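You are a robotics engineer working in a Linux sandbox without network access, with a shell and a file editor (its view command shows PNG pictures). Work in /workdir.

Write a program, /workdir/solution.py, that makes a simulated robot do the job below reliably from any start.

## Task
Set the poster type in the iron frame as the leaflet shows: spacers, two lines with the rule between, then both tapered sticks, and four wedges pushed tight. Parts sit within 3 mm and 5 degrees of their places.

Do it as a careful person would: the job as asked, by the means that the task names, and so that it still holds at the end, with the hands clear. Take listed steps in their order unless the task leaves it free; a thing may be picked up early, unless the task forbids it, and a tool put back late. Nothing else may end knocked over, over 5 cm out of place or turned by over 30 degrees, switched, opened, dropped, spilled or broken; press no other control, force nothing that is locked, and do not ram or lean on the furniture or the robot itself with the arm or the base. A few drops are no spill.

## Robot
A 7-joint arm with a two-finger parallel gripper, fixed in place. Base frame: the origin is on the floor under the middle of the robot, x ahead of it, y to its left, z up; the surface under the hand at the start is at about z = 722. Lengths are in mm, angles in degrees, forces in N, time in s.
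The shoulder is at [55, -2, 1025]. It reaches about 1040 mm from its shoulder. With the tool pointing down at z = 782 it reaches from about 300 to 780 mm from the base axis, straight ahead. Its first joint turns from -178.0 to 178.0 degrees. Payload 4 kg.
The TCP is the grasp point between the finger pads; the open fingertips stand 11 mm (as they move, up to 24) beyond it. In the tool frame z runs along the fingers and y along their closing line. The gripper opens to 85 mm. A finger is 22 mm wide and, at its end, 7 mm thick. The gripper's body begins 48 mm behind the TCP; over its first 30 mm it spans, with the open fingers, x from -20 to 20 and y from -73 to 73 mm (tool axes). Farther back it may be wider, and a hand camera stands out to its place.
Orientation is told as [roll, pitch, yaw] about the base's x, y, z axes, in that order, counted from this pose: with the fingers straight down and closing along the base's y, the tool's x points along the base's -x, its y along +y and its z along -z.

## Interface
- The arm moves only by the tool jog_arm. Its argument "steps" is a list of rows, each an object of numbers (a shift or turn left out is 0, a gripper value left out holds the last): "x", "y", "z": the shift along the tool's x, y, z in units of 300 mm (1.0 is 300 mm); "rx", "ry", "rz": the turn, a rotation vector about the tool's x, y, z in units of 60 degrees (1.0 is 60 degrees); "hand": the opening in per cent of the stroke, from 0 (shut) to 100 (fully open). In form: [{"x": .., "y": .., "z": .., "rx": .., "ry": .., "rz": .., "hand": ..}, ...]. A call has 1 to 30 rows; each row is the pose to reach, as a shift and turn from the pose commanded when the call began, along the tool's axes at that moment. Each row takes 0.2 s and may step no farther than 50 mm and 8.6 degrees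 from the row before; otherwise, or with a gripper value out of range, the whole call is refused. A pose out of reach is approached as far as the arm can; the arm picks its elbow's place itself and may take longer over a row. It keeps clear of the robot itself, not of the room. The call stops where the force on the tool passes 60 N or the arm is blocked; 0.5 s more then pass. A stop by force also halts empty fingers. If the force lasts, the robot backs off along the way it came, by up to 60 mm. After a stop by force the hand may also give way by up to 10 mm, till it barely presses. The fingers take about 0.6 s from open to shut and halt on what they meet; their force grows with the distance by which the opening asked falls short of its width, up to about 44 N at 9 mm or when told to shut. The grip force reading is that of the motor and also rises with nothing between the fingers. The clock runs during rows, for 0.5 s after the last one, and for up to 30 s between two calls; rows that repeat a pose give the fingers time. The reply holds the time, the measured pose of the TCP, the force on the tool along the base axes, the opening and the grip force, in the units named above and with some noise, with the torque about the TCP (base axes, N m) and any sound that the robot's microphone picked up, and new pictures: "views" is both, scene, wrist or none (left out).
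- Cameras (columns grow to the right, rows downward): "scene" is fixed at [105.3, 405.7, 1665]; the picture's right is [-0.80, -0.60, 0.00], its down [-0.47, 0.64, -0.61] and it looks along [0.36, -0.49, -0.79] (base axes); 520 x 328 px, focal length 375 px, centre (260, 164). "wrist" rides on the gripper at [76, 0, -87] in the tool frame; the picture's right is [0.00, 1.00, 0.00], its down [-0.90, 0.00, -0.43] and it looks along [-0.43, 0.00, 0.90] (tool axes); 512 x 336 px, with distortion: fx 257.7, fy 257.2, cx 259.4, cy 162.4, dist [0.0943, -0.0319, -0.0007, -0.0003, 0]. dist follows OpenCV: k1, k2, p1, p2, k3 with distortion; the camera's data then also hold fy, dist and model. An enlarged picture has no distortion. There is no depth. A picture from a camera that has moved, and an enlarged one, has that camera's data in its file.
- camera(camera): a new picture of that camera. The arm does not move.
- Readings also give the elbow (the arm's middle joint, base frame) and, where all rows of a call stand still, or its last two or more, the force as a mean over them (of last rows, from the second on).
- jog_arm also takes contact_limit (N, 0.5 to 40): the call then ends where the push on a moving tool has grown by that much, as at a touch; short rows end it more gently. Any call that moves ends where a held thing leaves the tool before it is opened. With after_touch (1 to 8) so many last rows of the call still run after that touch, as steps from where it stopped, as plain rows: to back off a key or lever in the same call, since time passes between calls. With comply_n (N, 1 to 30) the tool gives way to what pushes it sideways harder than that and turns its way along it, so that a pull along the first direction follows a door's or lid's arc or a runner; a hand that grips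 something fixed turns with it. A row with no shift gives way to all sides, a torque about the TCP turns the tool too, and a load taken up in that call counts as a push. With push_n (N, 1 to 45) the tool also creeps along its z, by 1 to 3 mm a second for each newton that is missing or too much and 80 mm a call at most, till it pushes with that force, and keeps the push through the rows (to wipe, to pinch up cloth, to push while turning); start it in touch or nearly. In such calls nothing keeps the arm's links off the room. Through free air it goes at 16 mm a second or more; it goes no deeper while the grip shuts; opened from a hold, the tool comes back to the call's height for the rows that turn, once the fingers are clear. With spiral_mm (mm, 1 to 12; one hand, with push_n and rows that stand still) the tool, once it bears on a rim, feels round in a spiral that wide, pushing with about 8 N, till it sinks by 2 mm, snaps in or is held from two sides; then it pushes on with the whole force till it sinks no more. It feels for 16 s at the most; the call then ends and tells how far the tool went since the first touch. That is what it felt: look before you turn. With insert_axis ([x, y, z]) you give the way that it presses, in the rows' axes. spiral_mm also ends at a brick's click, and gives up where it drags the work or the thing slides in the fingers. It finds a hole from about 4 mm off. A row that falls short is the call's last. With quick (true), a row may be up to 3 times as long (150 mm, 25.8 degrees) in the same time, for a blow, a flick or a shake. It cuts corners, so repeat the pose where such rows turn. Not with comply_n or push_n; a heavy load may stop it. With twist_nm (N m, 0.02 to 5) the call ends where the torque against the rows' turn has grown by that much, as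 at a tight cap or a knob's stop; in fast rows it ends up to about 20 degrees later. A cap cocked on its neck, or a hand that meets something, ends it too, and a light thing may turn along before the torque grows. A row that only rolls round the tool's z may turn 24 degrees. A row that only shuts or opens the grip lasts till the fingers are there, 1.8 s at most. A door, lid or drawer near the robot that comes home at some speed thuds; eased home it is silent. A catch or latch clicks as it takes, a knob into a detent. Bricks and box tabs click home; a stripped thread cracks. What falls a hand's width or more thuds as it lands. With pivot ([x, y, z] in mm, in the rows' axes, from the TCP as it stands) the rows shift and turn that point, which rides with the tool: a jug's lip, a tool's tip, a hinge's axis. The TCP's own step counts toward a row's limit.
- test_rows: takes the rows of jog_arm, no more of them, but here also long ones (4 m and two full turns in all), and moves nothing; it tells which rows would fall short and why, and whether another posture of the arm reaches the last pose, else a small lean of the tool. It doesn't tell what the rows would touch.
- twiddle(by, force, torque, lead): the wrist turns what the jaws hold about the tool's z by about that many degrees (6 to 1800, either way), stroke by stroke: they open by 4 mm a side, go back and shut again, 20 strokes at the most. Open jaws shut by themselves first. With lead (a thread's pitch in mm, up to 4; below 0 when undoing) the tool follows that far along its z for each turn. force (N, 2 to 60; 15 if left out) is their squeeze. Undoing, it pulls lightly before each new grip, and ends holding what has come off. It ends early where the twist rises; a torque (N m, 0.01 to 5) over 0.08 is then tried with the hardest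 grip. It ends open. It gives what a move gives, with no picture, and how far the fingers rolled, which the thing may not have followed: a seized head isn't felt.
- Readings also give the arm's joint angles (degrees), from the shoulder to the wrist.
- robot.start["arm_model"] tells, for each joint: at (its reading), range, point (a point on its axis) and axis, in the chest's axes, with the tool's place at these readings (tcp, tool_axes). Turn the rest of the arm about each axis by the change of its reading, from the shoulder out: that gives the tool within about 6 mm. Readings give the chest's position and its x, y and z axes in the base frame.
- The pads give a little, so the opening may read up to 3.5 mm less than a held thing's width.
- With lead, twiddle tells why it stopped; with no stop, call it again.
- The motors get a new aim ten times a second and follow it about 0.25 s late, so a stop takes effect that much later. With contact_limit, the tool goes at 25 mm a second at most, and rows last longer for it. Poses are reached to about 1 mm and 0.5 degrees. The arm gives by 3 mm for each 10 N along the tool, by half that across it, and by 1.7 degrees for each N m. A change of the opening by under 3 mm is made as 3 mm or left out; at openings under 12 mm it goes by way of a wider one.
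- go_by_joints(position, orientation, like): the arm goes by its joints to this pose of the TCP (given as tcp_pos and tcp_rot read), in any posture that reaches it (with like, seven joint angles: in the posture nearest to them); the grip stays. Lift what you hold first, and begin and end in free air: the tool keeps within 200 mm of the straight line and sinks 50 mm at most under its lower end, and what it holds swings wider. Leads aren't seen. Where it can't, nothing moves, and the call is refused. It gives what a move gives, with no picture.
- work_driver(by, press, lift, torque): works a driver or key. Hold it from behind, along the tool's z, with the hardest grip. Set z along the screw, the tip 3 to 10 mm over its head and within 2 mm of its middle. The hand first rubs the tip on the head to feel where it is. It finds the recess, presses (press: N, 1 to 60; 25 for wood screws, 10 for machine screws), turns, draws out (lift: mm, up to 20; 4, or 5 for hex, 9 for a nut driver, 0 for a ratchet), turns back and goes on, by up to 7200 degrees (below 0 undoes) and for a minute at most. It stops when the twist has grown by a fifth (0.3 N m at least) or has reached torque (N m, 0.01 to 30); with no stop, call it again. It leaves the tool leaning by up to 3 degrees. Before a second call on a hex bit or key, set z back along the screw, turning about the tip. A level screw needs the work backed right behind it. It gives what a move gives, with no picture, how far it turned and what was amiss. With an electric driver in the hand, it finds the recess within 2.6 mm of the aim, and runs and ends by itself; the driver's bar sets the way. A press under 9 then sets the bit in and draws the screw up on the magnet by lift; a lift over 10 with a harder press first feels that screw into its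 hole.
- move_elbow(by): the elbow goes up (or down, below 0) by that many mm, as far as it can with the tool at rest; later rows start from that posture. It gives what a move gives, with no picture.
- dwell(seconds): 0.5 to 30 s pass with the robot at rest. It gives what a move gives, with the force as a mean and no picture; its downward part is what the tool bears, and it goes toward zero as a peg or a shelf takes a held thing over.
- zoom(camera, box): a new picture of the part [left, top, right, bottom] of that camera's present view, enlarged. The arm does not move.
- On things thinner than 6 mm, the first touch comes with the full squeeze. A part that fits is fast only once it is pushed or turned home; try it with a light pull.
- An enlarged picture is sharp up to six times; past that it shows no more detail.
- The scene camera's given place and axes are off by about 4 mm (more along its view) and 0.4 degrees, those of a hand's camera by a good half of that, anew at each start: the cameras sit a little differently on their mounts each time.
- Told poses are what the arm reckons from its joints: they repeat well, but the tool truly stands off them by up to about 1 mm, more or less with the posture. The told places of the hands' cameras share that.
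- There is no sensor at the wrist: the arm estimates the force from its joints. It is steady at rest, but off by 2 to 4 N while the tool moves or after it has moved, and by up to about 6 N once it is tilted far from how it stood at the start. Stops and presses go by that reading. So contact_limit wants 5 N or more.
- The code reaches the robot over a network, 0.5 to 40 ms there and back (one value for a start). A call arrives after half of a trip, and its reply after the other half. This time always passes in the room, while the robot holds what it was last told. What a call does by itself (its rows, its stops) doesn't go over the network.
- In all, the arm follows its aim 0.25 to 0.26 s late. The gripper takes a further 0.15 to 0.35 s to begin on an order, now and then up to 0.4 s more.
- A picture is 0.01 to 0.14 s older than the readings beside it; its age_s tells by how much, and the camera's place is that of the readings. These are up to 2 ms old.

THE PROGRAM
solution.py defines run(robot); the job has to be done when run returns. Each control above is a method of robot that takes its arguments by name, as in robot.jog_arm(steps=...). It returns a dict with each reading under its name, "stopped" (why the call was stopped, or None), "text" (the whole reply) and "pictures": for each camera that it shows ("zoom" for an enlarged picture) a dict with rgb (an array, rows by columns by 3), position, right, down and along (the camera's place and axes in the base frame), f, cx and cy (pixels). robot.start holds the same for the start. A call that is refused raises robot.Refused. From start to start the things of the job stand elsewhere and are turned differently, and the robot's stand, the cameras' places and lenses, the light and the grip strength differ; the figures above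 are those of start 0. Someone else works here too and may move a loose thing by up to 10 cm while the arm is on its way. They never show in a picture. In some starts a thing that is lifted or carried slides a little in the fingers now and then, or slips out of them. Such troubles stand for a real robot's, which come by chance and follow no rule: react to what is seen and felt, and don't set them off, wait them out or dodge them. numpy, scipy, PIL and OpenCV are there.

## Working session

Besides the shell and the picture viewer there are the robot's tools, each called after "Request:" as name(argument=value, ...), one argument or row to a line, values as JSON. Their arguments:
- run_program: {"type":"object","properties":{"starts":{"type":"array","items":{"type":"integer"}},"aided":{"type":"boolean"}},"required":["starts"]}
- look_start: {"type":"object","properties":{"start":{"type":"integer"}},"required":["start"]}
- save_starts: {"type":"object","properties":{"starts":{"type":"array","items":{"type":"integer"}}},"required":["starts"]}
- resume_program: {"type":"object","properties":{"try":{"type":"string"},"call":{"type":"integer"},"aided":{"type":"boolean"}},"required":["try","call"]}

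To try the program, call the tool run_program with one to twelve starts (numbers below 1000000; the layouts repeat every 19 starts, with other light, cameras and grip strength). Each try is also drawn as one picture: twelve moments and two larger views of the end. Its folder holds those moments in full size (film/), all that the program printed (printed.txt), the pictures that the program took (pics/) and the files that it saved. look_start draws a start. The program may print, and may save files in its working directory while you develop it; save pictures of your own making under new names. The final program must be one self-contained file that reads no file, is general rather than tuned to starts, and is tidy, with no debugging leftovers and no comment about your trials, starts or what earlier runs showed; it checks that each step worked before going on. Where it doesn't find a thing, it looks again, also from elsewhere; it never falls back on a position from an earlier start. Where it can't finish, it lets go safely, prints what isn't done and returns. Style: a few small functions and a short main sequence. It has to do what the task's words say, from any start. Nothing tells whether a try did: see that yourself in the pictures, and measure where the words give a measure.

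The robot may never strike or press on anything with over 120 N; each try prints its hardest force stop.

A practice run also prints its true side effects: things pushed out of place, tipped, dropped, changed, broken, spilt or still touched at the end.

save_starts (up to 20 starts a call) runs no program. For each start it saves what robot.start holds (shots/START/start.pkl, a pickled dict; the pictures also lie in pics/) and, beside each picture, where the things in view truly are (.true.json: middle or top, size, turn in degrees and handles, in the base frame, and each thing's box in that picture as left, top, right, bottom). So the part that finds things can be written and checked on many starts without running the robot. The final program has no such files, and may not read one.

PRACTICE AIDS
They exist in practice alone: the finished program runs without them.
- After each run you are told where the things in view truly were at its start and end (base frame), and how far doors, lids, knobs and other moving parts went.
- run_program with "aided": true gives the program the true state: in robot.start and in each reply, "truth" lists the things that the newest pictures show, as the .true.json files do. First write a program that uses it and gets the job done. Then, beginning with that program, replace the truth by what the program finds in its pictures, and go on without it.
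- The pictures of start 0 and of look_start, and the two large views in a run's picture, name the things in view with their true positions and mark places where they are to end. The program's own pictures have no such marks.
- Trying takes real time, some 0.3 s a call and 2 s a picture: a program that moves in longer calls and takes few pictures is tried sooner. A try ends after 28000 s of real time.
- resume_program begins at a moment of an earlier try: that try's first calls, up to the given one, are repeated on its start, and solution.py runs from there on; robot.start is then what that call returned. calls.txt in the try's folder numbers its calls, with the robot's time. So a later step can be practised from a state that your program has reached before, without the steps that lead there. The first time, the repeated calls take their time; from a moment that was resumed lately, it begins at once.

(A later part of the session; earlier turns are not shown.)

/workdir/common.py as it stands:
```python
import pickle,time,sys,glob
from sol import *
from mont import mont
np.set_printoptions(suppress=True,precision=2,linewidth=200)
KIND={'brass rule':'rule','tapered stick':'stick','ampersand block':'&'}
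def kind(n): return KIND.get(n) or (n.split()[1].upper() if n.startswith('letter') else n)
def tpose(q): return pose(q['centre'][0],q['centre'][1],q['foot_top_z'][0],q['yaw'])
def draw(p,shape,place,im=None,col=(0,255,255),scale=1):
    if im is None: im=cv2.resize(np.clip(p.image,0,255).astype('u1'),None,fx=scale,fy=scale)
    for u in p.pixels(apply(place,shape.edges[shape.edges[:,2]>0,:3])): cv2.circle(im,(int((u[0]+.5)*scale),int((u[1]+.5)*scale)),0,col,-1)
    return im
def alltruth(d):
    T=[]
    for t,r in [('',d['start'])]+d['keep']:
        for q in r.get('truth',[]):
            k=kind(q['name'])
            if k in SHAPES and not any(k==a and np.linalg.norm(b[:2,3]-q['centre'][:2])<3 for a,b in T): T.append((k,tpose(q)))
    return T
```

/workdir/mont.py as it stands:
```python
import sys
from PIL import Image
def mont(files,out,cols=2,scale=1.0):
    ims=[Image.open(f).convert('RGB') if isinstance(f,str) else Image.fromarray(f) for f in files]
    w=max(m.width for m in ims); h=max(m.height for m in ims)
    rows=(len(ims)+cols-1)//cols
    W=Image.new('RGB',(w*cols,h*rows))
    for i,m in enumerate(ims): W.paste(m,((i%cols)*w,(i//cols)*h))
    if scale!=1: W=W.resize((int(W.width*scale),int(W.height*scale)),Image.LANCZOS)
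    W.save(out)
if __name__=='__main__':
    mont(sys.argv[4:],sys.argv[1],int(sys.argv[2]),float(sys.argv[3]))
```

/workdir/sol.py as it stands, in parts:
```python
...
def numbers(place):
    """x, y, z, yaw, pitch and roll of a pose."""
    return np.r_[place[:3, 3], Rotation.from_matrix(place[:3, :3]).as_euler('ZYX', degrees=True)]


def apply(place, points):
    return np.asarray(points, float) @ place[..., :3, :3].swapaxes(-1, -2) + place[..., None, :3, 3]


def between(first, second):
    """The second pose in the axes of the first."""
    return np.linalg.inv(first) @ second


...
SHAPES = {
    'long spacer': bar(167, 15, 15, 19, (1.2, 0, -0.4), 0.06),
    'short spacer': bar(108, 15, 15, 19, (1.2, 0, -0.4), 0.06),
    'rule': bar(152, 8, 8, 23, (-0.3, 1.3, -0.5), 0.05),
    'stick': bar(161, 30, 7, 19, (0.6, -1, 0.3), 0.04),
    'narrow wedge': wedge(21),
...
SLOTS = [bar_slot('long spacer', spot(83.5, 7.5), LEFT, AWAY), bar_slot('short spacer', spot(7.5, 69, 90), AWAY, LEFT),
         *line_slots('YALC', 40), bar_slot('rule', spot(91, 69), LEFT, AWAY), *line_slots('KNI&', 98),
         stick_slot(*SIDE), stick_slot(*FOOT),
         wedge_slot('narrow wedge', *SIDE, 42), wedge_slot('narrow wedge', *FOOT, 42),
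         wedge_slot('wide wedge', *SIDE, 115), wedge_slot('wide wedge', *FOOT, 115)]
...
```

View /workdir/start0/pics/000_scene.png

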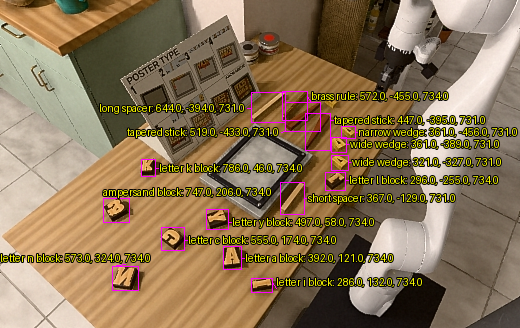

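```bash
cd /workdir && cat t_leaf.py; python - <<'E'
import pickle,numpy as np
from PIL import Image
d=pickle.load(open('runs/006_start0/keep.pkl','rb'))
print(type(d),len(d))
for i,x in enumerate(d):
    print(i,type(x), [ (k, getattr(v,'shape',None)) for k,v in x.items()] if isinstance(x,dict) else [type(y) for y in x])
E
ls runs/006_start0/pics runs/00[3457]_start0/pics; cat runs/006_start0/solution.py | tail -40
```

```text
import numpy as np,pickle,cv2,json
from geo import *
from mont import mont
from t_frame import find_frame
ims=[];F={}
for s in range(19):
    a=pickle.load(open(f'shots/{s}/start.pkl','rb'))['pictures']['scene'];b=pickle.load(open(f'shots/{s+19}/start.pkl','rb'))['pictures']['scene']
    fa,_=find_frame(a); fb,_=find_frame(b); F[s]=((fa[1]+fb[1])/2,(fa[2]+fb[2])/2,fa[3]-90)
    c,f=(a,fa) if a['along'][2]<b['along'][2] else (b,fb)
    o=ortho(c,f[1],f[2],722,1300,900,3.4,f[3]-90)
    cv2.drawMarker(o,(o.shape[1]//2,o.shape[0]//2),(255,0,0)); cv2.putText(o,str(s),(5,20),0,.7,(255,255,0),2)
    ims.append(o)
    t=json.load(open(f'shots/{s}/pics/000_scene.true.json'))['things']
    ph=np.radians(F[s][2]); 
    print(s,F[s],' '.join('%s(%d,%d,%d)'%(q['name'].replace('letter ','')[:2],(q['centre'][0]-F[s][0])*np.sin(ph)-(q['centre'][1]-F[s][1])*np.cos(ph),(q['centre'][0]-F[s][0])*np.cos(ph)+(q['centre'][1]-F[s][1])*np.sin(ph),(q['yaw']-F[s][2]+180)%360-180) for q in t))
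pickle.dump(F,open('F.pkl','wb'))
mont(ims,'v/a.png',4)
<class 'list'> 32
0 <class 'dict'> [('stopped', None), ('text', None), ('clock', None), ('tcp_pos', None), ('tcp_rot', None), ('wrist_force', None), ('mean force', None), ('wrist_torque', None), ('width', None), ('grasp_force', None), ('joint angles', None), ('elbow', None), ("joints allow a turn about the tool's z of", None), ('chest position', None), ('chest axes', None), ('truth', None), ('pictures', None)]
1 <class 'dict'> [('stopped', None), ('text', None), ('2.66 times; it has an f, cx and cy of its own', None), ('truth', None), ('pictures', None)]
2 <class 'dict'> [('stopped', None), ('text', None), ('3.93 times; it has an f, cx and cy of its own', None), ('truth', None), ('pictures', None)]
3 <class 'dict'> [('stopped', None), ('text', None), ('3.92 times; it has an f, cx and cy of its own', None), ('truth', None), ('pictures', None)]
4 <class 'dict'> [('stopped', None), ('text', None), ('clock', None), ('tcp_pos', None), ('tcp_rot', None), ('wrist_force', None), ('mean force', None), ('wrist_torque', None), ('width', None), ('grasp_force', None), ('joint angles', None), ('elbow', None), ("joints allow a turn about the tool's z of", None), ('chest position', None), ('chest axes', None), ('truth', None), ('pictures', None)]
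5 <class 'dict'> [('stopped', None), ('text', None), ('2.04 times; it has an f, cx and cy of its own', None), ('truth', None), ('pictures', None)]
6 <class 'dict'> [('stopped', None), ('text', None), ('2.04 times; it has an f, cx and cy of its own', None), ('truth', None), ('pictures', None)]
7 <class 'dict'> [('stopped', None), ('text', None), ('2.04 times; it has an f, cx and cy of its own', None), ('truth', None), ('pictures', None)]
8 <class 'dict'> [('stopped', None), ('text', None), ('2.01 times; it has an f, cx and cy of its own', None), ('truth', None), ('pictures', None)]
9 <class 'dict'> [('stopped', None), ('text', None), ('2.01 times; it has an f, cx and cy of its own', None), ('truth', None), ('pictures', None)]
10 <class 'dict'> [('stopped', None), ('text', None), ('2.01 times; it has an f, cx and cy of its own', None), ('truth', None), ('pictures', None)]
11 <class 'dict'> [('stopped', None), ('text', None), ('clock', None), ('tcp_pos', None), ('tcp_rot', None), ('wrist_force', None), ('mean force', None), ('wrist_torque', None), ('width', None), ('grasp_force', None), ('joint angles', None), ('elbow', None), ("joints allow a turn about the tool's z of", None), ('chest position', None), ('chest axes', None), ('truth', None), ('pictures', None)]
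12 <class 'dict'> [('stopped', None), ('text', None), ('2.04 times; it has an f, cx and cy of its own', None), ('truth', None), ('pictures', None)]
13 <class 'dict'> [('stopped', None), ('text', None), ('2.04 times; it has an f, cx and cy of its own', None), ('truth', None), ('pictures', None)]
14 <class 'dict'> [('stopped', None), ('text', None), ('2.04 times; it has an f, cx and cy of its own', None), ('truth', None), ('pictures', None)]
15 <class 'dict'> [('stopped', None), ('text', None), ('2.01 times; it has an f, cx and cy of its own', None), ('truth', None), ('pictures', None)]
16 <class 'dict'> [('stopped', None), ('text', None), ('2.01 times; it has an f, cx and cy of its own', None), ('truth', None), ('pictures', None)]
17 <class 'dict'> [('stopped', None), ('text', None), ('2.01 times; it has an f, cx and cy of its own', None), ('truth', None), ('pictures', None)]
18 <class 'dict'> [('stopped', None), ('text', None), ('clock', None), ('tcp_pos', None), ('tcp_rot', None), ('wrist_force', None), ('mean force', None), ('wrist_torque', None), ('width', None), ('grasp_force', None), ('joint angles', None), ('elbow', None), ("joints allow a turn about the tool's z of", None), ('chest position', None), ('chest axes', None), ('truth', None), ('pictures', None)]
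19 <class 'dict'> [('stopped', None), ('text', None), ('2.04 times; it has an f, cx and cy of its own', None), ('truth', None), ('pictures', None)]
20 <class 'dict'> [('stopped', None), ('text', None), ('2.04 times; it has an f, cx and cy of its own', None), ('truth', None), ('pictures', None)]
21 <class 'dict'> [('stopped', None), ('text', None), ('2.04 times; it has an f, cx and cy of its own', None), ('truth', None), ('pictures', None)]
22 <class 'dict'> [('stopped', None), ('text', None), ('2.01 times; it has an f, cx and cy of its own', None), ('truth', None), ('pictures', None)]
23 <class 'dict'> [('stopped', None), ('text', None), ('2.01 times; it has an f, cx and cy of its own', None), ('truth', None), ('pictures', None)]
24 <class 'dict'> [('stopped', None), ('text', None), ('2.01 times; it has an f, cx and cy of its own', None), ('truth', None), ('pictures', None)]
25 <class 'dict'> [('stopped', None), ('text', None), ('clock', None), ('tcp_pos', None), ('tcp_rot', None), ('wrist_force', None), ('wrist_torque', None), ('width', None), ('grasp_force', None), ('joint angles', None), ('elbow', None), ('out of reach, approached as far as the arm can', None), ("joints allow a turn about the tool's z of", None), ('chest position', None), ('chest axes', None), ('truth', None), ('pictures', None)]
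26 <class 'dict'> [('stopped', None), ('text', None), ('2.04 times; it has an f, cx and cy of its own', None), ('truth', None), ('pictures', None)]
27 <class 'dict'> [('stopped', None), ('text', None), ('2.04 times; it has an f, cx and cy of its own', None), ('truth', None), ('pictures', None)]
28 <class 'dict'> [('stopped', None), ('text', None), ('2.04 times; it has an f, cx and cy of its own', None), ('truth', None), ('pictures', None)]
29 <class 'dict'> [('stopped', None), ('text', None), ('2.01 times; it has an f, cx and cy of its own', None), ('truth', None), ('pictures', None)]
30 <class 'dict'> [('stopped', None), ('text', None), ('2.01 times; it has an f, cx and cy of its own', None), ('truth', None), ('pictures', None)]
31 <class 'dict'> [('stopped', None), ('text', None), ('2.01 times; it has an f, cx and cy of its own', None), ('truth', None), ('pictures', None)]
runs/003_start0/pics:
000_scene.json
000_scene.png
000_wrist.json
000_wrist.png
001_zoom.json
001_zoom.png
002_zoom.json
002_zoom.png
003_zoom.json
003_zoom.png
004_zoom.json
004_zoom.png
005_zoom.json
005_zoom.png
006_zoom.json
006_zoom.png

runs/004_start0/pics:
000_scene.json
000_scene.png
000_wrist.json
000_wrist.png
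001_scene.json
001_scene.png
001_wrist.json
001_wrist.png
002_zoom.json
002_zoom.png
003_zoom.json
003_zoom.png
004_zoom.json
004_zoom.png
005_zoom.json
005_zoom.png
006_zoom.json
006_zoom.png
007_zoom.json
007_zoom.png
008_scene.json
008_scene.png
008_wrist.json
008_wrist.png
009_scene.json
009_scene.png
009_wrist.json
009_wrist.png
010_scene.json
010_scene.png
010_wrist.json
010_wrist.png

runs/005_start0/pics:
000_scene.json
000_scene.png
000_wrist.json
000_wrist.png
001_scene.json
001_scene.png
001_wrist.json
001_wrist.png
002_zoom.json
002_zoom.png
003_zoom.json
003_zoom.png
004_zoom.json
004_zoom.png
005_zoom.json
005_zoom.png

runs/006_start0/pics:
000_scene.json
000_scene.png
000_wrist.json
000_wrist.png
001_scene.json
001_scene.png
001_wrist.json
001_wrist.png
002_zoom.json
002_zoom.png
003_zoom.json
003_zoom.png
004_zoom.json
004_zoom.png
005_scene.json
005_scene.png
005_wrist.json
005_wrist.png
006_zoom.json
006_zoom.png
007_zoom.json
007_zoom.png
008_zoom.json
008_zoom.png
009_zoom.json
009_zoom.png
010_zoom.json
010_zoom.png
011_zoom.json
011_zoom.png
012_scene.json
012_scene.png
012_wrist.json
012_wrist.png
013_zoom.json
013_zoom.png
014_zoom.json
014_zoom.png
015_zoom.json
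015_zoom.png
016_zoom.json
016_zoom.png
017_zoom.json
017_zoom.png
018_zoom.json
018_zoom.png
019_scene.json
019_scene.png
019_wrist.json
019_wrist.png
020_zoom.json
020_zoom.png
021_zoom.json
021_zoom.png
022_zoom.json
022_zoom.png
023_zoom.json
023_zoom.png
024_zoom.json
024_zoom.png
025_zoom.json
025_zoom.png
026_scene.json
026_scene.png
026_wrist.json
026_wrist.png
027_zoom.json
027_zoom.png
028_zoom.json
028_zoom.png
029_zoom.json
029_zoom.png
030_zoom.json
030_zoom.png
031_zoom.json
031_zoom.png
032_zoom.json
032_zoom.png

runs/007_start0/pics:
000_scene.json
000_scene.png
000_wrist.json
000_wrist.png
037_scene.json
037_scene.png
037_wrist.json
037_wrist.png
039_scene.json
039_scene.png
039_wrist.json
039_wrist.png
040_zoom.json
040_zoom.png
041_scene.json
041_scene.png
041_wrist.json
041_wrist.png
042_zoom.json
042_zoom.png
043_scene.json
043_scene.png
043_wrist.json
043_wrist.png
044_zoom.json
044_zoom.png
    def rows(s,p,R,step=40,turn=8,hand=None):
        d=s.R.T@(np.array(p,float)-s.p); w=Rot.from_matrix(s.R.T@R).as_rotvec(degrees=True)
        n=max(1,int(np.ceil(max(np.linalg.norm(d)/step,np.linalg.norm(w)/turn))))
        out=[]
        for i in range(1,n+1):
            a=d*i/n/300; b=w*i/n/60
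            row=dict(x=a[0],y=a[1],z=a[2],rx=b[0],ry=b[1],rz=b[2])
            row={k:float(v) for k,v in row.items()}
            if hand is not None: row['hand']=float(hand)/85*100
            out.append(row)
        return out
    def move(s,p,R=None,step=40,turn=8,hand=None,hold=0,**kw):
        if R is None: R=s.R
        p=np.array(p,float)
        while True:
            rows=s.rows(p,R,step,turn,hand)
            if len(rows)+hold<=30: break
            r=rows[24]
            s.r=s.robot.jog_arm(steps=rows[:25])
            s.p=s.p+s.R@np.array([r['x'],r['y'],r['z']])*300
            s.R=s.R@Rot.from_rotvec(np.array([r['rx'],r['ry'],r['rz']])*60,degrees=True).as_matrix()
        s.r=s.robot.jog_arm(steps=rows+[rows[-1]]*hold,**kw)
        if s.r['stopped']: s.sync()
        else: s.p=p; s.R=R
        return s.r
def brief(r):
    return f"t={r['clock']} p={r['tcp_pos']} rot={r['tcp_rot']} F={r['wrist_force']} T={r['wrist_torque']} w={r['width']} g={r['grasp_force']} stop={r['stopped']}"
def run(robot):
    A=Arm(robot); keep=[]
    def shot(r):
        keep.append(r); print(brief(r))
    r=A.move([660,-375,850],rot(0,-42),views='both',hold=2); shot(r); 
    for box in ([160,80,352,206],[190,100,320,185],[190,140,320,225]):
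        keep.append(robot.zoom(camera='wrist',box=box))
    # frame from several sides
    for p,R in (([480,-160,900],rot(0,25.5)),([500,-160,880],rot(0,0)),([530,-200,880],rot(90,0)),([530,-120,880],rot(-90,0))):
        r=A.move(p,R,views='both',hold=2); shot(r)
        for box in ([0,0,256,168],[256,0,512,168],[128,0,384,168],[128,120,384,288],[0,120,256,288],[256,120,512,288]):
            keep.append(robot.zoom(camera='wrist',box=box))
    pickle.dump(keep,open('keep.pkl','wb'))
```

```bash
cd /workdir && python - <<'E'
import pickle,numpy as np,cv2
from mont import mont
d=pickle.load(open('runs/006_start0/keep.pkl','rb'))
ims=[d[i]['pictures']['zoom']['rgb'] for i in (1,2,3)]
for i in ims: print(i.shape)
cv2.imwrite('v/a.png',cv2.resize(ims[0][::-1,::-1,::-1],None,fx=3,fy=3,interpolation=cv2.INTER_CUBIC))
cv2.imwrite('v/b.png',cv2.resize(ims[1][::-1,::-1,::-1],None,fx=3,fy=3,interpolation=cv2.INTER_CUBIC))
E
```

```text
(333, 512, 3)
(333, 512, 3)
(333, 512, 3)
```

View /workdir/v/a.png

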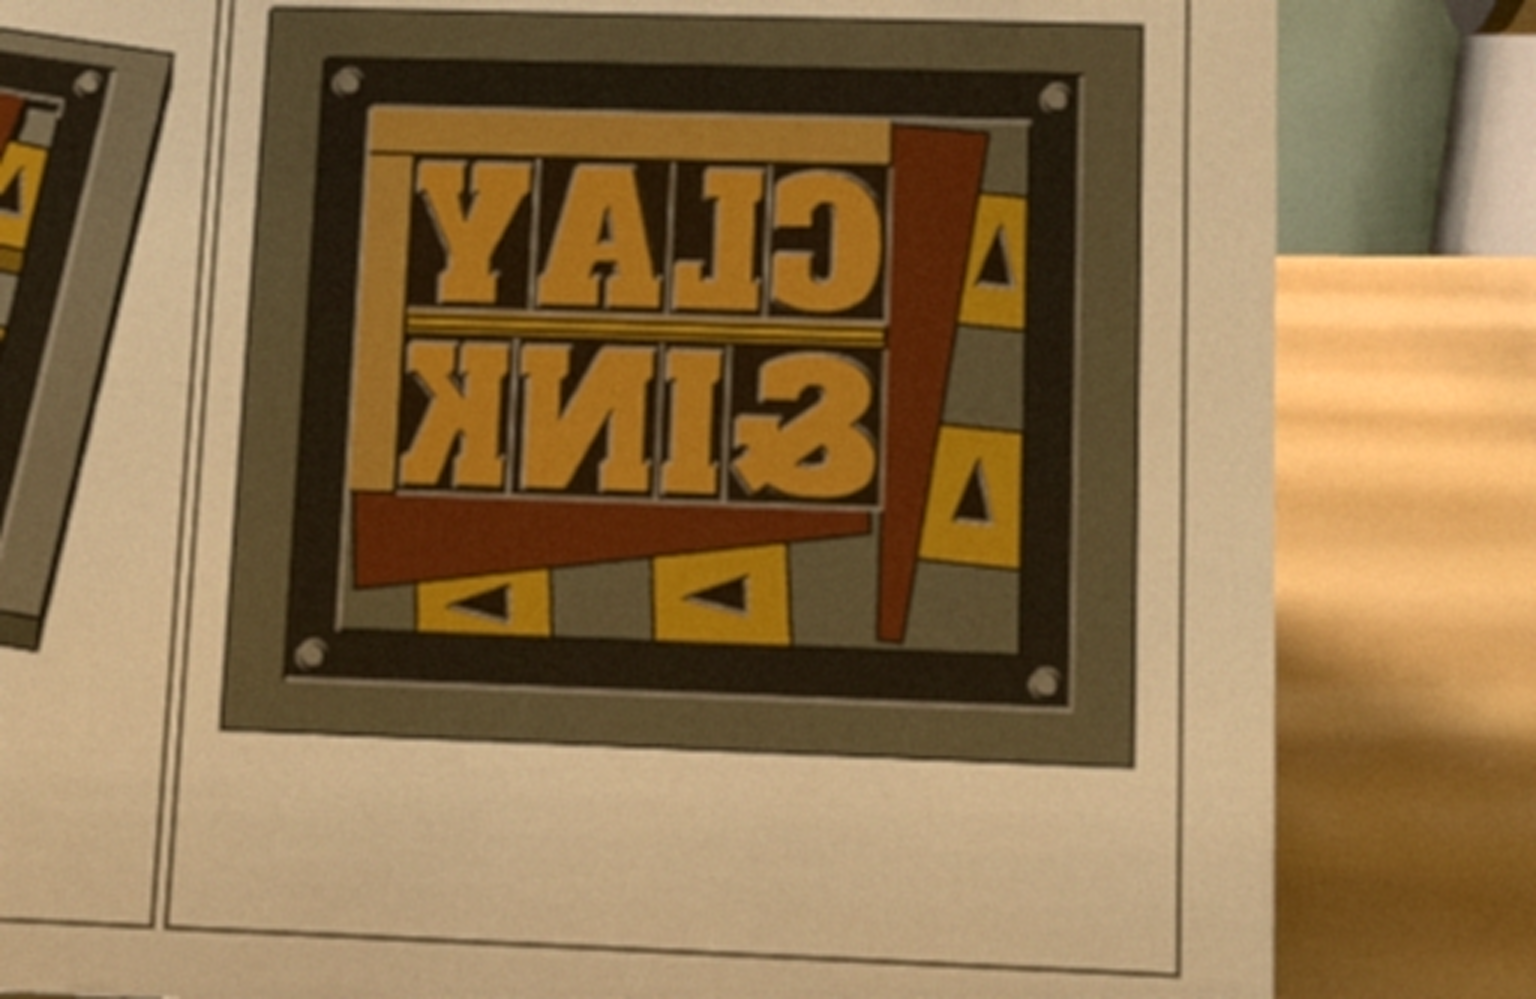

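```bash
cd /workdir && python - <<'E'
from common import *
d=pickle.load(open('runs/006_start0/keep.pkl','rb'))
im=d[1]['pictures']['zoom']['rgb'][::-1,::-1].copy()
big=cv2.resize(im,None,fx=3,fy=3,interpolation=cv2.INTER_CUBIC)
g=cv2.GaussianBlur(big.astype('f4').mean(2),(0,0),1)
pts=[]
for x,y in ((346,81),(1055,97),(1043,683),(311,654)):
    w=g[y-19:y+20,x-19:x+20]; yy,xx=np.mgrid[-19:20,-19:20]; m=(w>(w.min()+np.percentile(w,85))/2)&(xx**2+yy**2<19**2)
    pts.append((x+xx[m].mean(),y+yy[m].mean()))
print(pts)
S=6
dst=np.float32([[-8,-8],[218,-8],[218,174],[-8,174]])
H=cv2.getPerspectiveTransform(np.float32(pts),(dst+20)*S)
o=cv2.warpPerspective(big,H,(250*S,206*S),flags=cv2.INTER_CUBIC)
o=np.clip(o.astype('f4')*1.4,0,255).astype('u1')
# profiles
def prof(p0,p1,ch):
    n=int(np.hypot(*(np.subtract(p1,p0)))*S)
    P=np.linspace(p0,p1,n); 
    v=cv2.remap(cv2.GaussianBlur(o.astype('f4'),(0,0),2),((P+20)*S).astype('f4')[None],None,cv2.INTER_LINEAR)[0]
    gr=np.linalg.norm(np.gradient(v,axis=0),axis=1)
    from scipy.signal import find_peaks
    pk,_=find_peaks(gr,height=2.5,distance=4)
    return [round(float(P[i][ch]),1) for i in pk]
print('side wedges v', prof((207,-5),(207,171),1)); print(prof((204,-5),(204,171),1))
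print('foot wedges u', prof((-5,163),(215,163),0));print(prof((-5,161),(215,161),0))
print('side stick', prof((171,-5),(171,171),1)); print('foot stick',prof((-5,127),(215,127),0))
print('long', prof((-5,7),(215,7),0)); print('short',prof((7,-5),(7,171),1))
for s in SLOTS:
    c=apply(s.home,SHAPES[s.kind].corners)[:4,:2]; c=np.c_[c[:,0]+105,83-c[:,1]]
    cv2.polylines(o,[np.int32((c+20)*S*16)],True,(0,255,255),1,cv2.LINE_AA,4)
cv2.rectangle(o,(20*S,20*S),(230*S,186*S),(255,0,255),1)
cv2.imwrite('v/a.png',o[...,::-1])
E
```

```text
[(np.float64(346.0279605263158), np.float64(80.09375)), (np.float64(1053.5317073170731), np.float64(96.07154471544716)), (np.float64(1042.79299847793), np.float64(681.0593607305937)), (np.float64(309.4375), np.float64(652.103125))]
side wedges v [-0.7, 1.7, 23.2, 25.0, 52.6, 54.6, 65.7, 67.6, 97.3, 98.9, 139.6, 141.5, 166.0]
[-2.8, -0.7, 1.5, 22.9, 24.9, 42.7, 44.9, 46.7, 50.2, 52.2, 54.1, 65.6, 67.4, 96.9, 98.8, 139.5, 141.0, 165.8]
foot wedges u [-0.5, 1.7, 23.9, 25.5, 53.0, 54.7, 66.2, 68.1, 97.6, 99.4, 140.3, 142.1, 166.8, 175.8, 210.2]
[-0.5, 1.5, 23.7, 25.4, 47.5, 48.9, 50.9, 53.4, 55.0, 66.1, 67.9, 97.6, 99.4, 140.1, 141.9, 166.6, 168.6, 174.1, 176.1, 210.0]
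side stick [-0.7, 1.8, 3.8, 162.7, 164.2, 166.2]
foot stick [-0.5, 1.8, 4.0, 163.1, 164.8, 166.8, 168.8, 178.8, 181.0, 188.8, 190.8, 195.2, 197.3, 199.5, 202.0, 207.7, 209.8]
long [-0.3, 1.7, 166.8, 169.3, 196.3, 198.3, 210.2]
short [-0.5, 2.2, 14.5, 16.5, 123.1, 124.8, 152.3, 154.3, 166.0]
```

View /workdir/v/a.png

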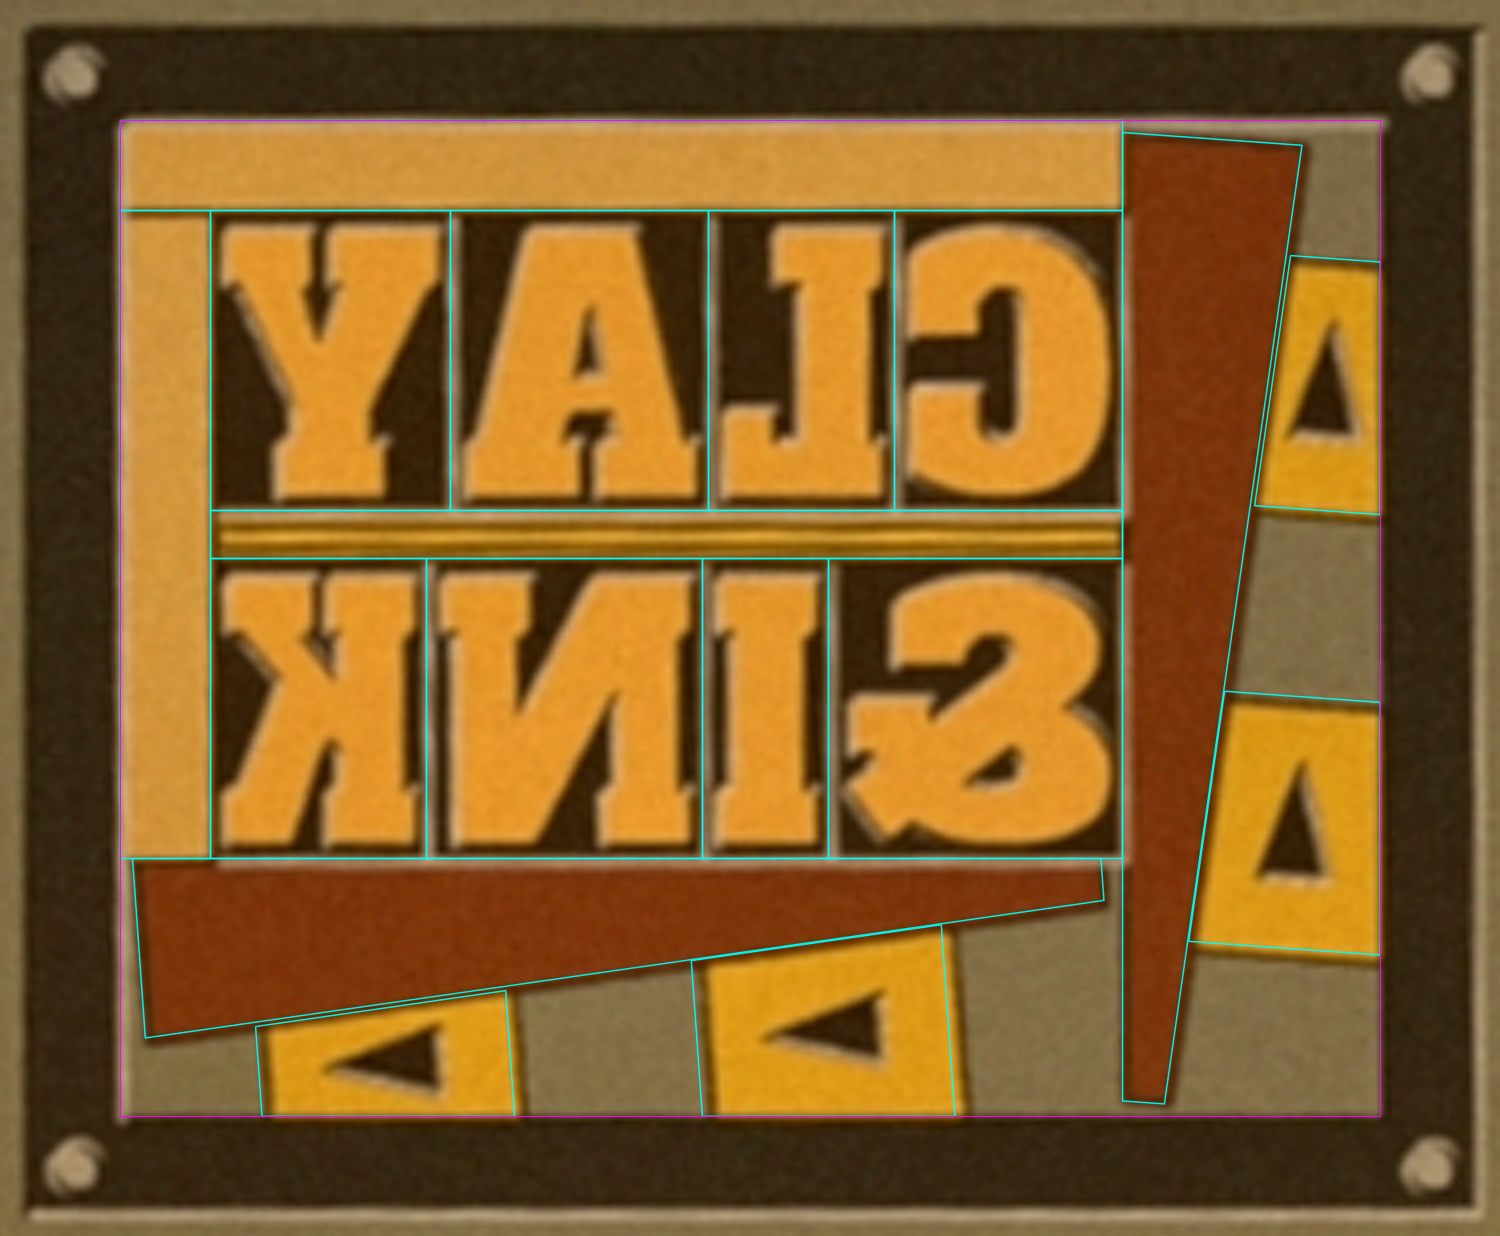

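```bash
cd /workdir && python - <<'E'
from common import *
d=pickle.load(open('runs/012_start5/keep.pkl','rb'))
F=d['frame']
print(d['pics'][-1]['truth'][0])
for q in d['pics'][-1]['truth']: print(q['name'],q['size'],q['foot_top_z'],{k:v for k,v in q.items() if k not in('name','size','foot_top_z','centre','yaw','box')})
for i,p in enumerate(d['pics']):
    if p['stack'][-1]!='inspect' or i<50: continue
    s=''
    for q in p['truth']:
        k=kind(q['name'])
        if k in SHAPES and ('wedge' in k or k in('stick','C','&')):
            n=numbers(between(F,tpose(q)))
            if abs(n[0])<110 and abs(n[1])<90: s+=f" {k[:2]}({n[0]+105:.1f},{83-n[1]:.1f},{n[3]:.1f})"
    print(i,p['n'],s)
for s in SLOTS[-6:]: n=numbers(s.home); print(s.kind,n[0]+105,83-n[1],n[3])
E
grep -n "tighten" runs/012_start5/log.txt; sed -n '/> tighten/,$p' runs/012_start5/log.txt | grep -E "push|jog_[0-9]+ (12|25)" | cut -c1-150
```

```text
{'name': 'long spacer', 'centre': [588.0, 18.0, 756.0], 'size': [167.0, 15.0, 19.0], 'yaw': 90.0, 'tilt': 0, 'foot_top_z': [746.0, 765.0]}
long spacer [167.0, 15.0, 19.0] [746.0, 765.0] {'tilt': 0}
short spacer [108.0, 15.0, 19.0] [746.0, 765.0] {'tilt': 0}
letter c block [38.0, 50.0, 23.0] [746.0, 769.0] {'tilt': 0}
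letter l block [31.0, 50.0, 23.0] [746.0, 769.0] {'tilt': 0}
letter a block [43.0, 50.0, 23.0] [746.0, 769.0] {'tilt': 0}
letter y block [40.0, 50.0, 23.0] [746.0, 769.0] {'tilt': 0}
ampersand block [49.0, 50.0, 23.0] [746.0, 769.0] {'tilt': 0}
letter i block [21.0, 50.0, 23.0] [746.0, 769.0] {'tilt': 0}
letter n block [46.0, 50.0, 23.0] [746.0, 769.0] {'tilt': 0}
letter k block [36.0, 50.0, 23.0] [746.0, 769.0] {'tilt': 0}
brass rule [152.0, 8.0, 23.0] [746.0, 769.0] {'tilt': 0}
tapered stick [161.0, 30.0, 19.0] [746.0, 765.0] {'tilt': 0}
tapered stick [161.0, 30.0, 19.0] [746.0, 765.0] {'tilt': 0}
wide wedge [42.0, 32.0, 19.0] [746.0, 765.0] {'tilt': 0}
wide wedge [42.0, 32.0, 19.0] [746.0, 766.0] {'tilt': 1}
narrow wedge [42.0, 21.0, 19.0] [746.0, 765.0] {'tilt': 0}
52 328  C(149.5,39.9,0.0) &(144.6,97.9,0.0)
55 352  C(149.5,39.9,0.0) &(144.6,97.9,0.0) st(178.5,81.9,-94.0)
58 375  C(149.5,39.9,0.0) &(144.6,97.9,0.0) st(83.6,131.9,4.0) st(178.5,81.9,-94.0)
61 394  C(149.5,39.9,0.0) &(144.6,97.9,0.0) st(83.6,131.9,4.0) st(178.5,81.9,-94.0) na(202.5,43.9,86.0)
64 412  C(149.5,39.9,0.0) &(144.6,97.9,0.0) st(83.6,131.9,4.0) st(178.5,81.9,-94.0) na(202.5,43.9,86.0)
67 431  C(149.5,39.9,0.0) &(143.6,97.9,0.0) st(83.6,131.9,4.0) st(177.5,80.9,-95.0) wi(197.6,112.9,86.0) na(202.5,43.9,86.0)
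70 450  C(149.5,39.9,0.0) &(143.6,97.9,0.0) st(83.6,131.9,4.0) st(177.5,81.9,-94.0) wi(197.6,112.9,86.0) wi(118.6,150.9,-176.0) na(202.5,43.9,86.0)
71 458  C(149.5,39.9,0.0) &(143.6,97.9,0.0) st(83.6,131.9,4.0) st(177.5,80.9,-94.0) wi(197.6,112.9,86.0) wi(118.6,150.9,-176.0) na(202.5,40.9,86.0)
72 467  C(149.5,39.9,0.0) &(143.6,97.9,0.0) st(83.6,131.9,4.0) st(177.5,80.9,-94.0) wi(197.6,112.9,86.0) wi(118.6,150.9,-176.0) na(202.5,40.9,86.0)
73 476  C(149.5,39.9,0.0) &(143.6,97.9,0.0) st(83.6,131.9,4.0) st(177.5,80.9,-94.0) wi(197.6,112.9,86.0) wi(118.6,150.9,-176.0) na(202.5,40.9,86.0)
74 485  C(149.5,39.9,0.0) &(143.6,97.9,0.0) st(83.6,131.9,4.0) st(177.5,80.9,-94.0) wi(197.6,112.9,86.0) wi(114.6,151.9,-176.0) na(202.5,40.9,86.0)
75 494  C(149.5,39.9,0.0) &(143.6,97.9,0.0) st(83.6,131.9,4.0) st(177.5,80.9,-94.0) wi(197.6,112.9,86.0) wi(114.6,151.9,-176.0) na(202.5,38.9,86.0)
76 503  C(149.5,39.9,0.0) &(143.6,97.9,0.0) st(82.6,131.9,4.0) st(177.5,80.9,-94.0) wi(197.6,112.9,86.0) wi(114.6,151.9,-176.0) na(202.5,39.9,86.0)
77 512  C(149.5,39.9,0.0) &(143.6,97.9,0.0) st(83.6,131.9,4.0) st(177.5,80.9,-94.0) wi(197.6,110.9,86.0) wi(114.6,151.9,-176.0) na(202.5,39.9,86.0)
78 521  C(149.5,39.9,0.0) &(143.6,96.9,0.0) st(83.6,131.9,4.0) st(177.5,80.9,-94.0) wi(197.6,110.9,86.0) wi(113.6,151.9,-176.0) na(202.5,39.9,86.0)
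79 530  C(149.5,39.9,0.0) &(143.6,97.9,0.0) st(83.6,131.9,4.0) st(177.5,80.9,-94.0) wi(197.6,110.9,86.0) wi(113.6,151.9,-176.0) na(202.5,38.9,86.0)
80 539  C(149.5,39.9,0.0) &(143.6,97.9,0.0) st(82.6,131.9,4.0) st(177.5,80.9,-94.0) wi(197.6,110.9,86.0) wi(113.6,151.9,-176.0) na(202.5,38.9,86.0)
81 548  C(149.5,39.9,0.0) &(143.6,97.9,0.0) st(83.6,131.9,4.0) st(177.5,80.9,-94.0) wi(197.6,109.9,86.0) wi(113.6,151.9,-176.0) na(202.5,39.9,86.0)
82 557  C(149.5,39.9,0.0) &(143.6,96.9,0.0) st(82.6,131.9,4.0) st(177.5,80.9,-94.0) wi(197.6,109.9,86.0) wi(112.6,151.9,-176.0) na(202.5,39.9,86.0)
stick 176.22649297343432 83.36413108619283 -94.08561677997487
stick 83.36413108619283 132.2264929734343 4.085616779974876
narrow wedge 201.0 43.99999999999999 85.91438322002514
narrow wedge 44.0 157.0 -175.9143832200251
wide wedge 195.50000000000003 117.0 85.91438322002514
wide wedge 117.0 151.5 -175.9143832200251
697:> tighten 
  > push  narrow wedge [95.6 39.1  0.  84.4  0.   0. ] [-0.  1.  0.] 12
    #454 t=784 jog_11 12 [ 99.3   9.6  36.6 -90.2  -0.2  -0.1] F [-0.4, -0.3, 1.0] w 0.0 20.5 j7 12.7 e 1339 stopped in row 7: the force on the tool c
  < push [95.6 42.9  0.  84.4  0.   0. ]
  > push  narrow wedge [ -62.4  -73.9    0.  -176.5    0.     0. ] [-1. -0. -0.] 12
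    #463 t=799 jog_10 12 [-31.  -78.2  38.   -0.2  -0.4  -0.1] F [-1.6, -2.5, -0.4] w 0.0 20.3 j7 62.9 e 1367 stopped in row 6: the force on the tool 
  < push [ -63.8  -73.9    0.  -176.5    0.     0. ]
  > push  wide wedge [ 90.9 -30.3   0.   85.6   0.    0. ] [-0.  1.  0.] 12
    #472 t=814 jog_11 12 [ 91.5 -61.8  36.9 -90.3  -0.3  -0.2] F [-1.1, -0.5, 0.4] w 0.0 18.7 j7 13.6 e 1365 stopped in row 6: the force on the tool c
  < push [ 90.9 -28.6   0.   85.6   0.    0. ]
  > push  wide wedge [  11.8  -67.9    0.  -174.9    0.     0. ] [-1. -0. -0.] 12
    #481 t=829 jog_10 12 [ 42.3 -68.2  37.2 179.6   0.1   0.1] F [0.0, -0.4, -1.8] w 0.0 20.4 j7 -62.1 e 1366 stopped in row 7: the force on the tool 
  < push [   8.9  -67.9    0.  -174.9    0.     0. ]
  > push  narrow wedge [95.8 42.1  0.  84.5  0.   0. ] [-0.  1.  0.] 25
    #490 t=845 jog_15 25 [ 99.5  12.2  37.7 -90.5  -2.4   0. ] F [-1.7, -0.4, 0.0] w 0.0 20.6 j7 12.1 e 1334 stopped in row 10: the force on the tool 
  < push [95.8 45.5  0.  84.5  0.   0. ]
  > push  narrow wedge [ -64.7  -74.1    0.  -176.3    0.     0. ] [-1. -0. -0.] 25
    #499 t=860 jog_15 25 [-32.7 -78.3  37.2  -0.2  -0.6  -0.1] F [-0.1, -3.1, 0.4] w 0.0 19.1 j7 62.6 e 1368 stopped in row 9: the force on the tool c
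  < push [ -65.6  -74.1    0.  -176.3    0.     0. ]
  > push  wide wedge [ 90.6 -29.7   0.   85.7   0.    0. ] [-0.  1.  0.] 25
    #508 t=876 jog_15 25 [ 91.1 -59.1  37.9 -90.3  -2.3  -0.3] F [-2.2, -1.9, 1.4] w 0.0 19.9 j7 13.6 e 1362 stopped in row 10: the force on the tool 
  < push [ 90.6 -25.9   0.   85.7   0.    0. ]
  > push  wide wedge [   8.5  -68.     0.  -175.4    0.     0. ] [-1. -0. -0.] 25
    #517 t=892 jog_15 25 [ 39.9 -69.8  39.  179.5   1.    0.2] F [-2.2, -3.4, -1.9] w 0.0 19.9 j7 -63.3 e 1366 stopped in row 9: the force on the tool
  < push [   6.6  -68.     0.  -175.4    0.     0. ]
  > push  narrow wedge [95.6 42.9  0.  84.9  0.   0. ] [-0.  1.  0.] 25
    #526 t=907 jog_15 25 [ 99.1  11.6  37.8 -90.   -0.7   0.3] F [-3.6, -0.8, 2.4] w 0.0 18.5 j7 13.0 e 1337 stopped in row 8: the force on the tool c
  < push [95.6 44.8  0.  84.9  0.   0. ]
  > push  narrow wedge [ -65.9  -74.     0.  -176.3    0.     0. ] [-1. -0. -0.] 25
    #535 t=923 jog_15 25 [-34.3 -78.1  38.4  -1.1  -1.8  -0.1] F [-2.1, -2.6, -1.2] w 0.0 20.0 j7 60.9 e 1368 stopped in row 9: the force on the tool 
  < push [ -67.2  -74.     0.  -176.3    0.     0. ]
  > push  wide wedge [ 90.7 -28.1   0.   85.4   0.    0. ] [-0.  1.  0.] 25
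    #544 t=939 jog_15 25 [ 91.2 -58.7  38.2 -90.1  -1.9  -0.4] F [-1.3, -0.1, 0.2] w 0.0 19.8 j7 14.6 e 1362 stopped in row 9: the force on the tool c
  < push [ 90.7 -25.4   0.   85.4   0.    0. ]
  > push  wide wedge [   7.1  -68.1    0.  -175.7    0.     0. ] [-1. -0. -0.] 25
    #553 t=954 jog_15 25 [ 39.5 -69.3  37.9 179.6   0.7   0.1] F [-1.0, -3.3, -0.6] w 0.0 19.6 j7 -62.3 e 1366 stopped in row 9: the force on the tool
  < push [   6.3  -68.1    0.  -175.7    0.     0. ]
```

```bash
cd /workdir && grep "miss" runs/012_start5/log.txt | tail -18 | sed -E 's/.*(C\[[^]]*\]).*(&\[.*)/\1 \2/' | cut -c1-230; sed -n '/> set_part  13/,/> set_part  14/p' runs/012_start5/log.txt | cut -c1-170; grep -c . runs/012_start5/calls.txt; tail -5 runs/012_start5/calls.txt; cat runs/012_start5/printed.txt
```

```text
C[ 0.1 -0.3 -0.3] &[ 0.2 -0.3  0. ] stic[0.5 1.7 2.9]
C[ 0.1 -0.2  0.4] &[ 0.3 -0.1  0.2] stic[-0.   1.5 -0.2] stic[-1.5  1.3 -9. ]
C[-0.  -0.1  0.3] &[ 0.2 -0.1  0.1] stic[-0.2  2.  -0.1] stic[-1.7  1.5 -9. ] narr[-0.5  0.1 -0.9]
C[0.2 0.1 0.4] &[0.4 0.1 0.2] stic[ 0.   2.  -0.2] stic[-1.3 -3.5 -4.3] narr[-0.3  0.2 -0.5] narr[-1.8  0.1  0. ]
C[ 0.3 -0.2 -0.1] &[ 0.2 -0.1  0.1] stic[-0.1  1.9 -0.4] stic[-1.4  0.4  0.3] narr[ 0.   0.  -1.1] narr[-1.4  0.1 -0.2] wide[ 0.3  3.8 -0.4]
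C[-0.2  0.1  0. ] &[-0.1  0.1 -0.1] stic[-0.3  2.  -0.4] stic[-1.9  0.2  0.1] narr[-0.4  0.1 -1.5] narr[-1.6  0.1 -0.5] wide[ 0.1  3.7 -0.5] wide[-0.3  0.5  0.9]
C[-0.  -0.1  0.2] &[ 0.1 -0.1  0.1] stic[-0.1  2.1 -0.1] stic[-2.2  0.1  0.1] narr[-0.1  3.2 -1.1] narr[-1.4  0.1 -0.6] wide[ 0.2  3.6 -0.4] wide[-0.1  0.3  0.5]
C[0.2 0.  0.1] &[0.3 0.1 0.3] stic[-0.   2.2 -0.2] stic[-1.8  0.3  0.1] narr[ 0.1  3.1 -0.6] narr[-3.9  0.1 -0.5] wide[ 0.4  3.7 -0.3] wide[0.  0.4 0.4]
C[-0.2  0.2  0. ] &[-0.1  0.4 -0. ] stic[-0.5  2.4 -0.3] stic[-2.   0.7  0.2] narr[-0.4  3.  -0.9] narr[-4.   0.3 -0.6] wide[ 0.   4.7 -0.3] wide[-0.2  0.6  1. ]
C[-0.1  0.2  0.2] &[ 0.1  0.4 -0.1] stic[-0.3  2.4 -0.3] stic[-1.7  0.7  0.3] narr[-0.2  3.1 -1.5] narr[-3.7  0.3 -0.3] wide[ 0.1  4.5 -0.5] wide[-3.8  0.3  0.3]
C[-0.1 -0.   0. ] &[0.1 0.1 0.1] stic[-0.2  2.  -0.2] stic[-1.8  0.5  0.4] narr[-0.1  4.4 -1.1] narr[-3.7 -0.1 -0.4] wide[ 0.2  4.2 -0.4] wide[-3.8 -0.2  0.4]
C[-0.1  0.2 -0. ] &[0.1 0.3 0.1] stic[-0.2  2.2 -0.2] stic[-1.8  0.7  0.2] narr[-0.1  4.3 -0.8] narr[-5.5  0.1 -0.8] wide[ 0.1  4.3 -0.2] wide[-3.6  0.3  0.6]
C[-0.   0.3 -0.2] &[-0.   0.4  0. ] stic[-0.3  2.6 -0.3] stic[-1.7  0.9  0.3] narr[ 0.   4.2 -1.4] narr[-4.9  0.1 -1.7] wide[ 0.3  6.5 -0.4] wide[-3.5  0.5  0.5]
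C[-0.4  0.3  0.1] &[-0.3  0.6  0.2] stic[-0.7  2.3 -0.4] stic[-1.9  0.8  0. ] narr[-0.4  3.9 -1. ] narr[-5.   0.3 -1.2] wide[ 0.   6.3 -0.6] wide[-5.8  0.1 -0. ]
C[-0.3  0.2 -0.2] &[-0.2  0.4  0.4] stic[-0.5  2.2 -0.3] stic[-1.8  0.8  0.5] narr[-0.3  4.7 -1.1] narr[-4.9  0.  -0.4] wide[ 0.1  6.  -0.7] wide[-5.4  0.   0.6]
C[-0.1  0.2 -0.1] &[-0.   0.3  0.1] stic[-0.3  2.3 -0.2] stic[-1.7  0.9  0.3] narr[-0.1  4.3 -1.1] narr[-6.5 -0.  -0.8] wide[ 0.2  5.9 -0.6] wide[-4.9  0.3  0.1]
C[-0.2  0.1 -0.1] &[-0.2  0.3  0.1] stic[-0.5  2.  -0.5] stic[-1.8  0.7  0.3] narr[-0.1  4.2 -0.8] narr[-6.  -0.1 -0.7] wide[ 0.3  6.9 -0.5] wide[-4.9  0.4  0.3]
C[-0.5  0.3  0.1] &[-0.5  0.4  0.1] stic[-0.7  1.8 -0.3] stic[-2.   0.8  0.4] narr[-0.4  3.9 -1.4] narr[-6.1  0.1  0.1] wide[-0.   6.6 -0.6] wide[-6.3 -0.1  0.3]
> set_part  13
  > take  narrow wedge
    > approach  narrow wedge
      #376 t=656 jog_11  [ 292.  -142.2   73.3 -153.2    0.2    0.3] F [-0.57, -2.2, 0.2] w 85.2 0.1 j7 -10.2 e 1375 
      #377 pic 59
    < approach [[ 284.8 -146.2  -24.   117.     0.     0. ],Grip([ 290.6 -143.2   11.3 -153.     0.     0. ] w=42.0 o=56 True)]
    #378 t=658 jog_3  [ 289.5 -143.2   35.8 -153.2    0.    -0.2] F [-0.74, -0.94, -1.11] w 56.4 0.0 j7 -8.4 e 1357 
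    #379 t=659 jog_2  [ 290.8 -143.1   35.4 -152.7    0.    -0.2] F [-1.2, -1.4, -0.3] w 56.4 0.0 j7 -8.0 e 1356 
    #380 t=662 jog_11 6 [ 290.4 -143.1   11.2 -153.3    0.1    0.3] F [-0.84, -1.29, 1.36] w 56.4 0.2 j7 -8.2 e 1341 
    #381 t=663 jog_3  [ 290.5 -143.    11.4 -153.3    0.1    0.3] F [-0.73, -1.01, 1.5] w 42.0 24.7 j7 -8.2 e 1341 
    #382 t=665 jog_6  [ 290.7 -143.1   71.4 -153.3    0.1    0.3] F [-0.97, -1.73, -0.6] w 42.0 24.5 j7 -10.0 e 1374 
  < take [Grip([ 290.6 -143.2   11.3 -153.     0.     0. ] w=42.0 o=56 True),[  -1.1 -505.3 -781.4    0.3   -0.3    0.1]]
  > put_in  narrow wedge Grip([ 290.6 -143.2   11.3 -153.     0.     0. ] w=42.0 o=56 True) [  -1.1 -505.3 -781.4    0.3   -0.3    0.1]
    #383 t=667 jog_9  [103.4  25.7  72.6 176.    0.    0. ] F [-0.02, -0.65, 0.8] w 42.0 24.6 j7 -64.6 e 1343 
    > check_hold  narrow wedge Grip([ 290.6 -143.2   11.3 -153.     0.     0. ] w=42.0 o=56 True) [  -1.1 -505.3 -781.4    0.3   -0.3    0.1]
      #384 pic 60
    < check_hold [  -1.9 -506.5 -781.4   -0.1   -0.3    0.1]
      slide [-1.2  0.8 -0.  -0.5  0.   0. ]
    #385 t=668 jog_3  [104.   27.8  63.  176.    0.    0. ] F [0.52, -0.87, -0.39] w 42.0 24.5 j7 -64.3 e 1338 
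    #386 t=669 jog_2  [103.9  28.   63.3 176.    0.    0. ] F [0.2, -0.8, -0.4] w 42.0 24.7 j7 -64.4 e 1338 
    #387 t=671 jog_7 6 [102.6  27.1  50.1 176.    0.    0. ] F [1.13, -1.16, 1.26] w 42.0 24.2 j7 -63.9 e 1331 
    #388 t=673 jog_7 6 [100.5  26.8  50.5 175.6   0.5   0. ] F [1.7, -2.5, 0.2] w 42.0 24.9 j7 -64.9 e 1332 stopped in row 4: the force on the tool changed by as much as 
    #389 t=675 jog_8 6 [101.5  28.   36.8 176.   -0.2   0.1] F [-0.43, -3.21, 4.4] w 42.0 25.0 j7 -63.4 e 1324 
    #390 t=677 jog_14 8 [102.6  39.7  36.8 175.7  -0.1   0.4] F [1.1, -1.7, 0.8] w 42.0 25.3 j7 -64.3 e 1318 stopped in row 7: the force on the tool changed by as much as
    #391 t=678 jog_3  [102.8  39.   36.7 175.8  -0.1   0.4] F [0.37, -0.43, 0.68] w 46.8 0.1 j7 -64.3 e 1318 
    #392 t=680 jog_4  [102.4  39.1  72.4 175.8  -0.1   0.4] F [-1.21, -1.33, -0.06] w 46.8 0.1 j7 -65.6 e 1336 
  < put_in [97.1 39.1  0.  85.6  0.   0. ]
  > inspect 
    #393 t=683 jog_15  [ -0.3  15.5 170.  -90.    0.2   0.2] F [-0.96, -1.46, 0.22] w 85.2 0.0 j7 -0.3 e 1393 
    #394 pic 61
    miss long[-0.2  0.1 -0.1] shor[ 0.2 -1.   0.4] Y[ 0.  -0.  -0.2] A[ 0.  -0.  -0.2] L[-0.1 -0.1  0.3] C[-0.  -0.1  0.3] rule[-0.  -3.2 -0.1] K[0.3 0.2 0.2] N[ 0.2  0.1
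> set_part  14
557
553 954.5 s jog_arm
554 955.7 s jog_arm
555 957.0 s jog_arm
556 960.5 s jog_arm
557 960.6 s camera
calls 557 pics 83 real 1162 mishaps []
```

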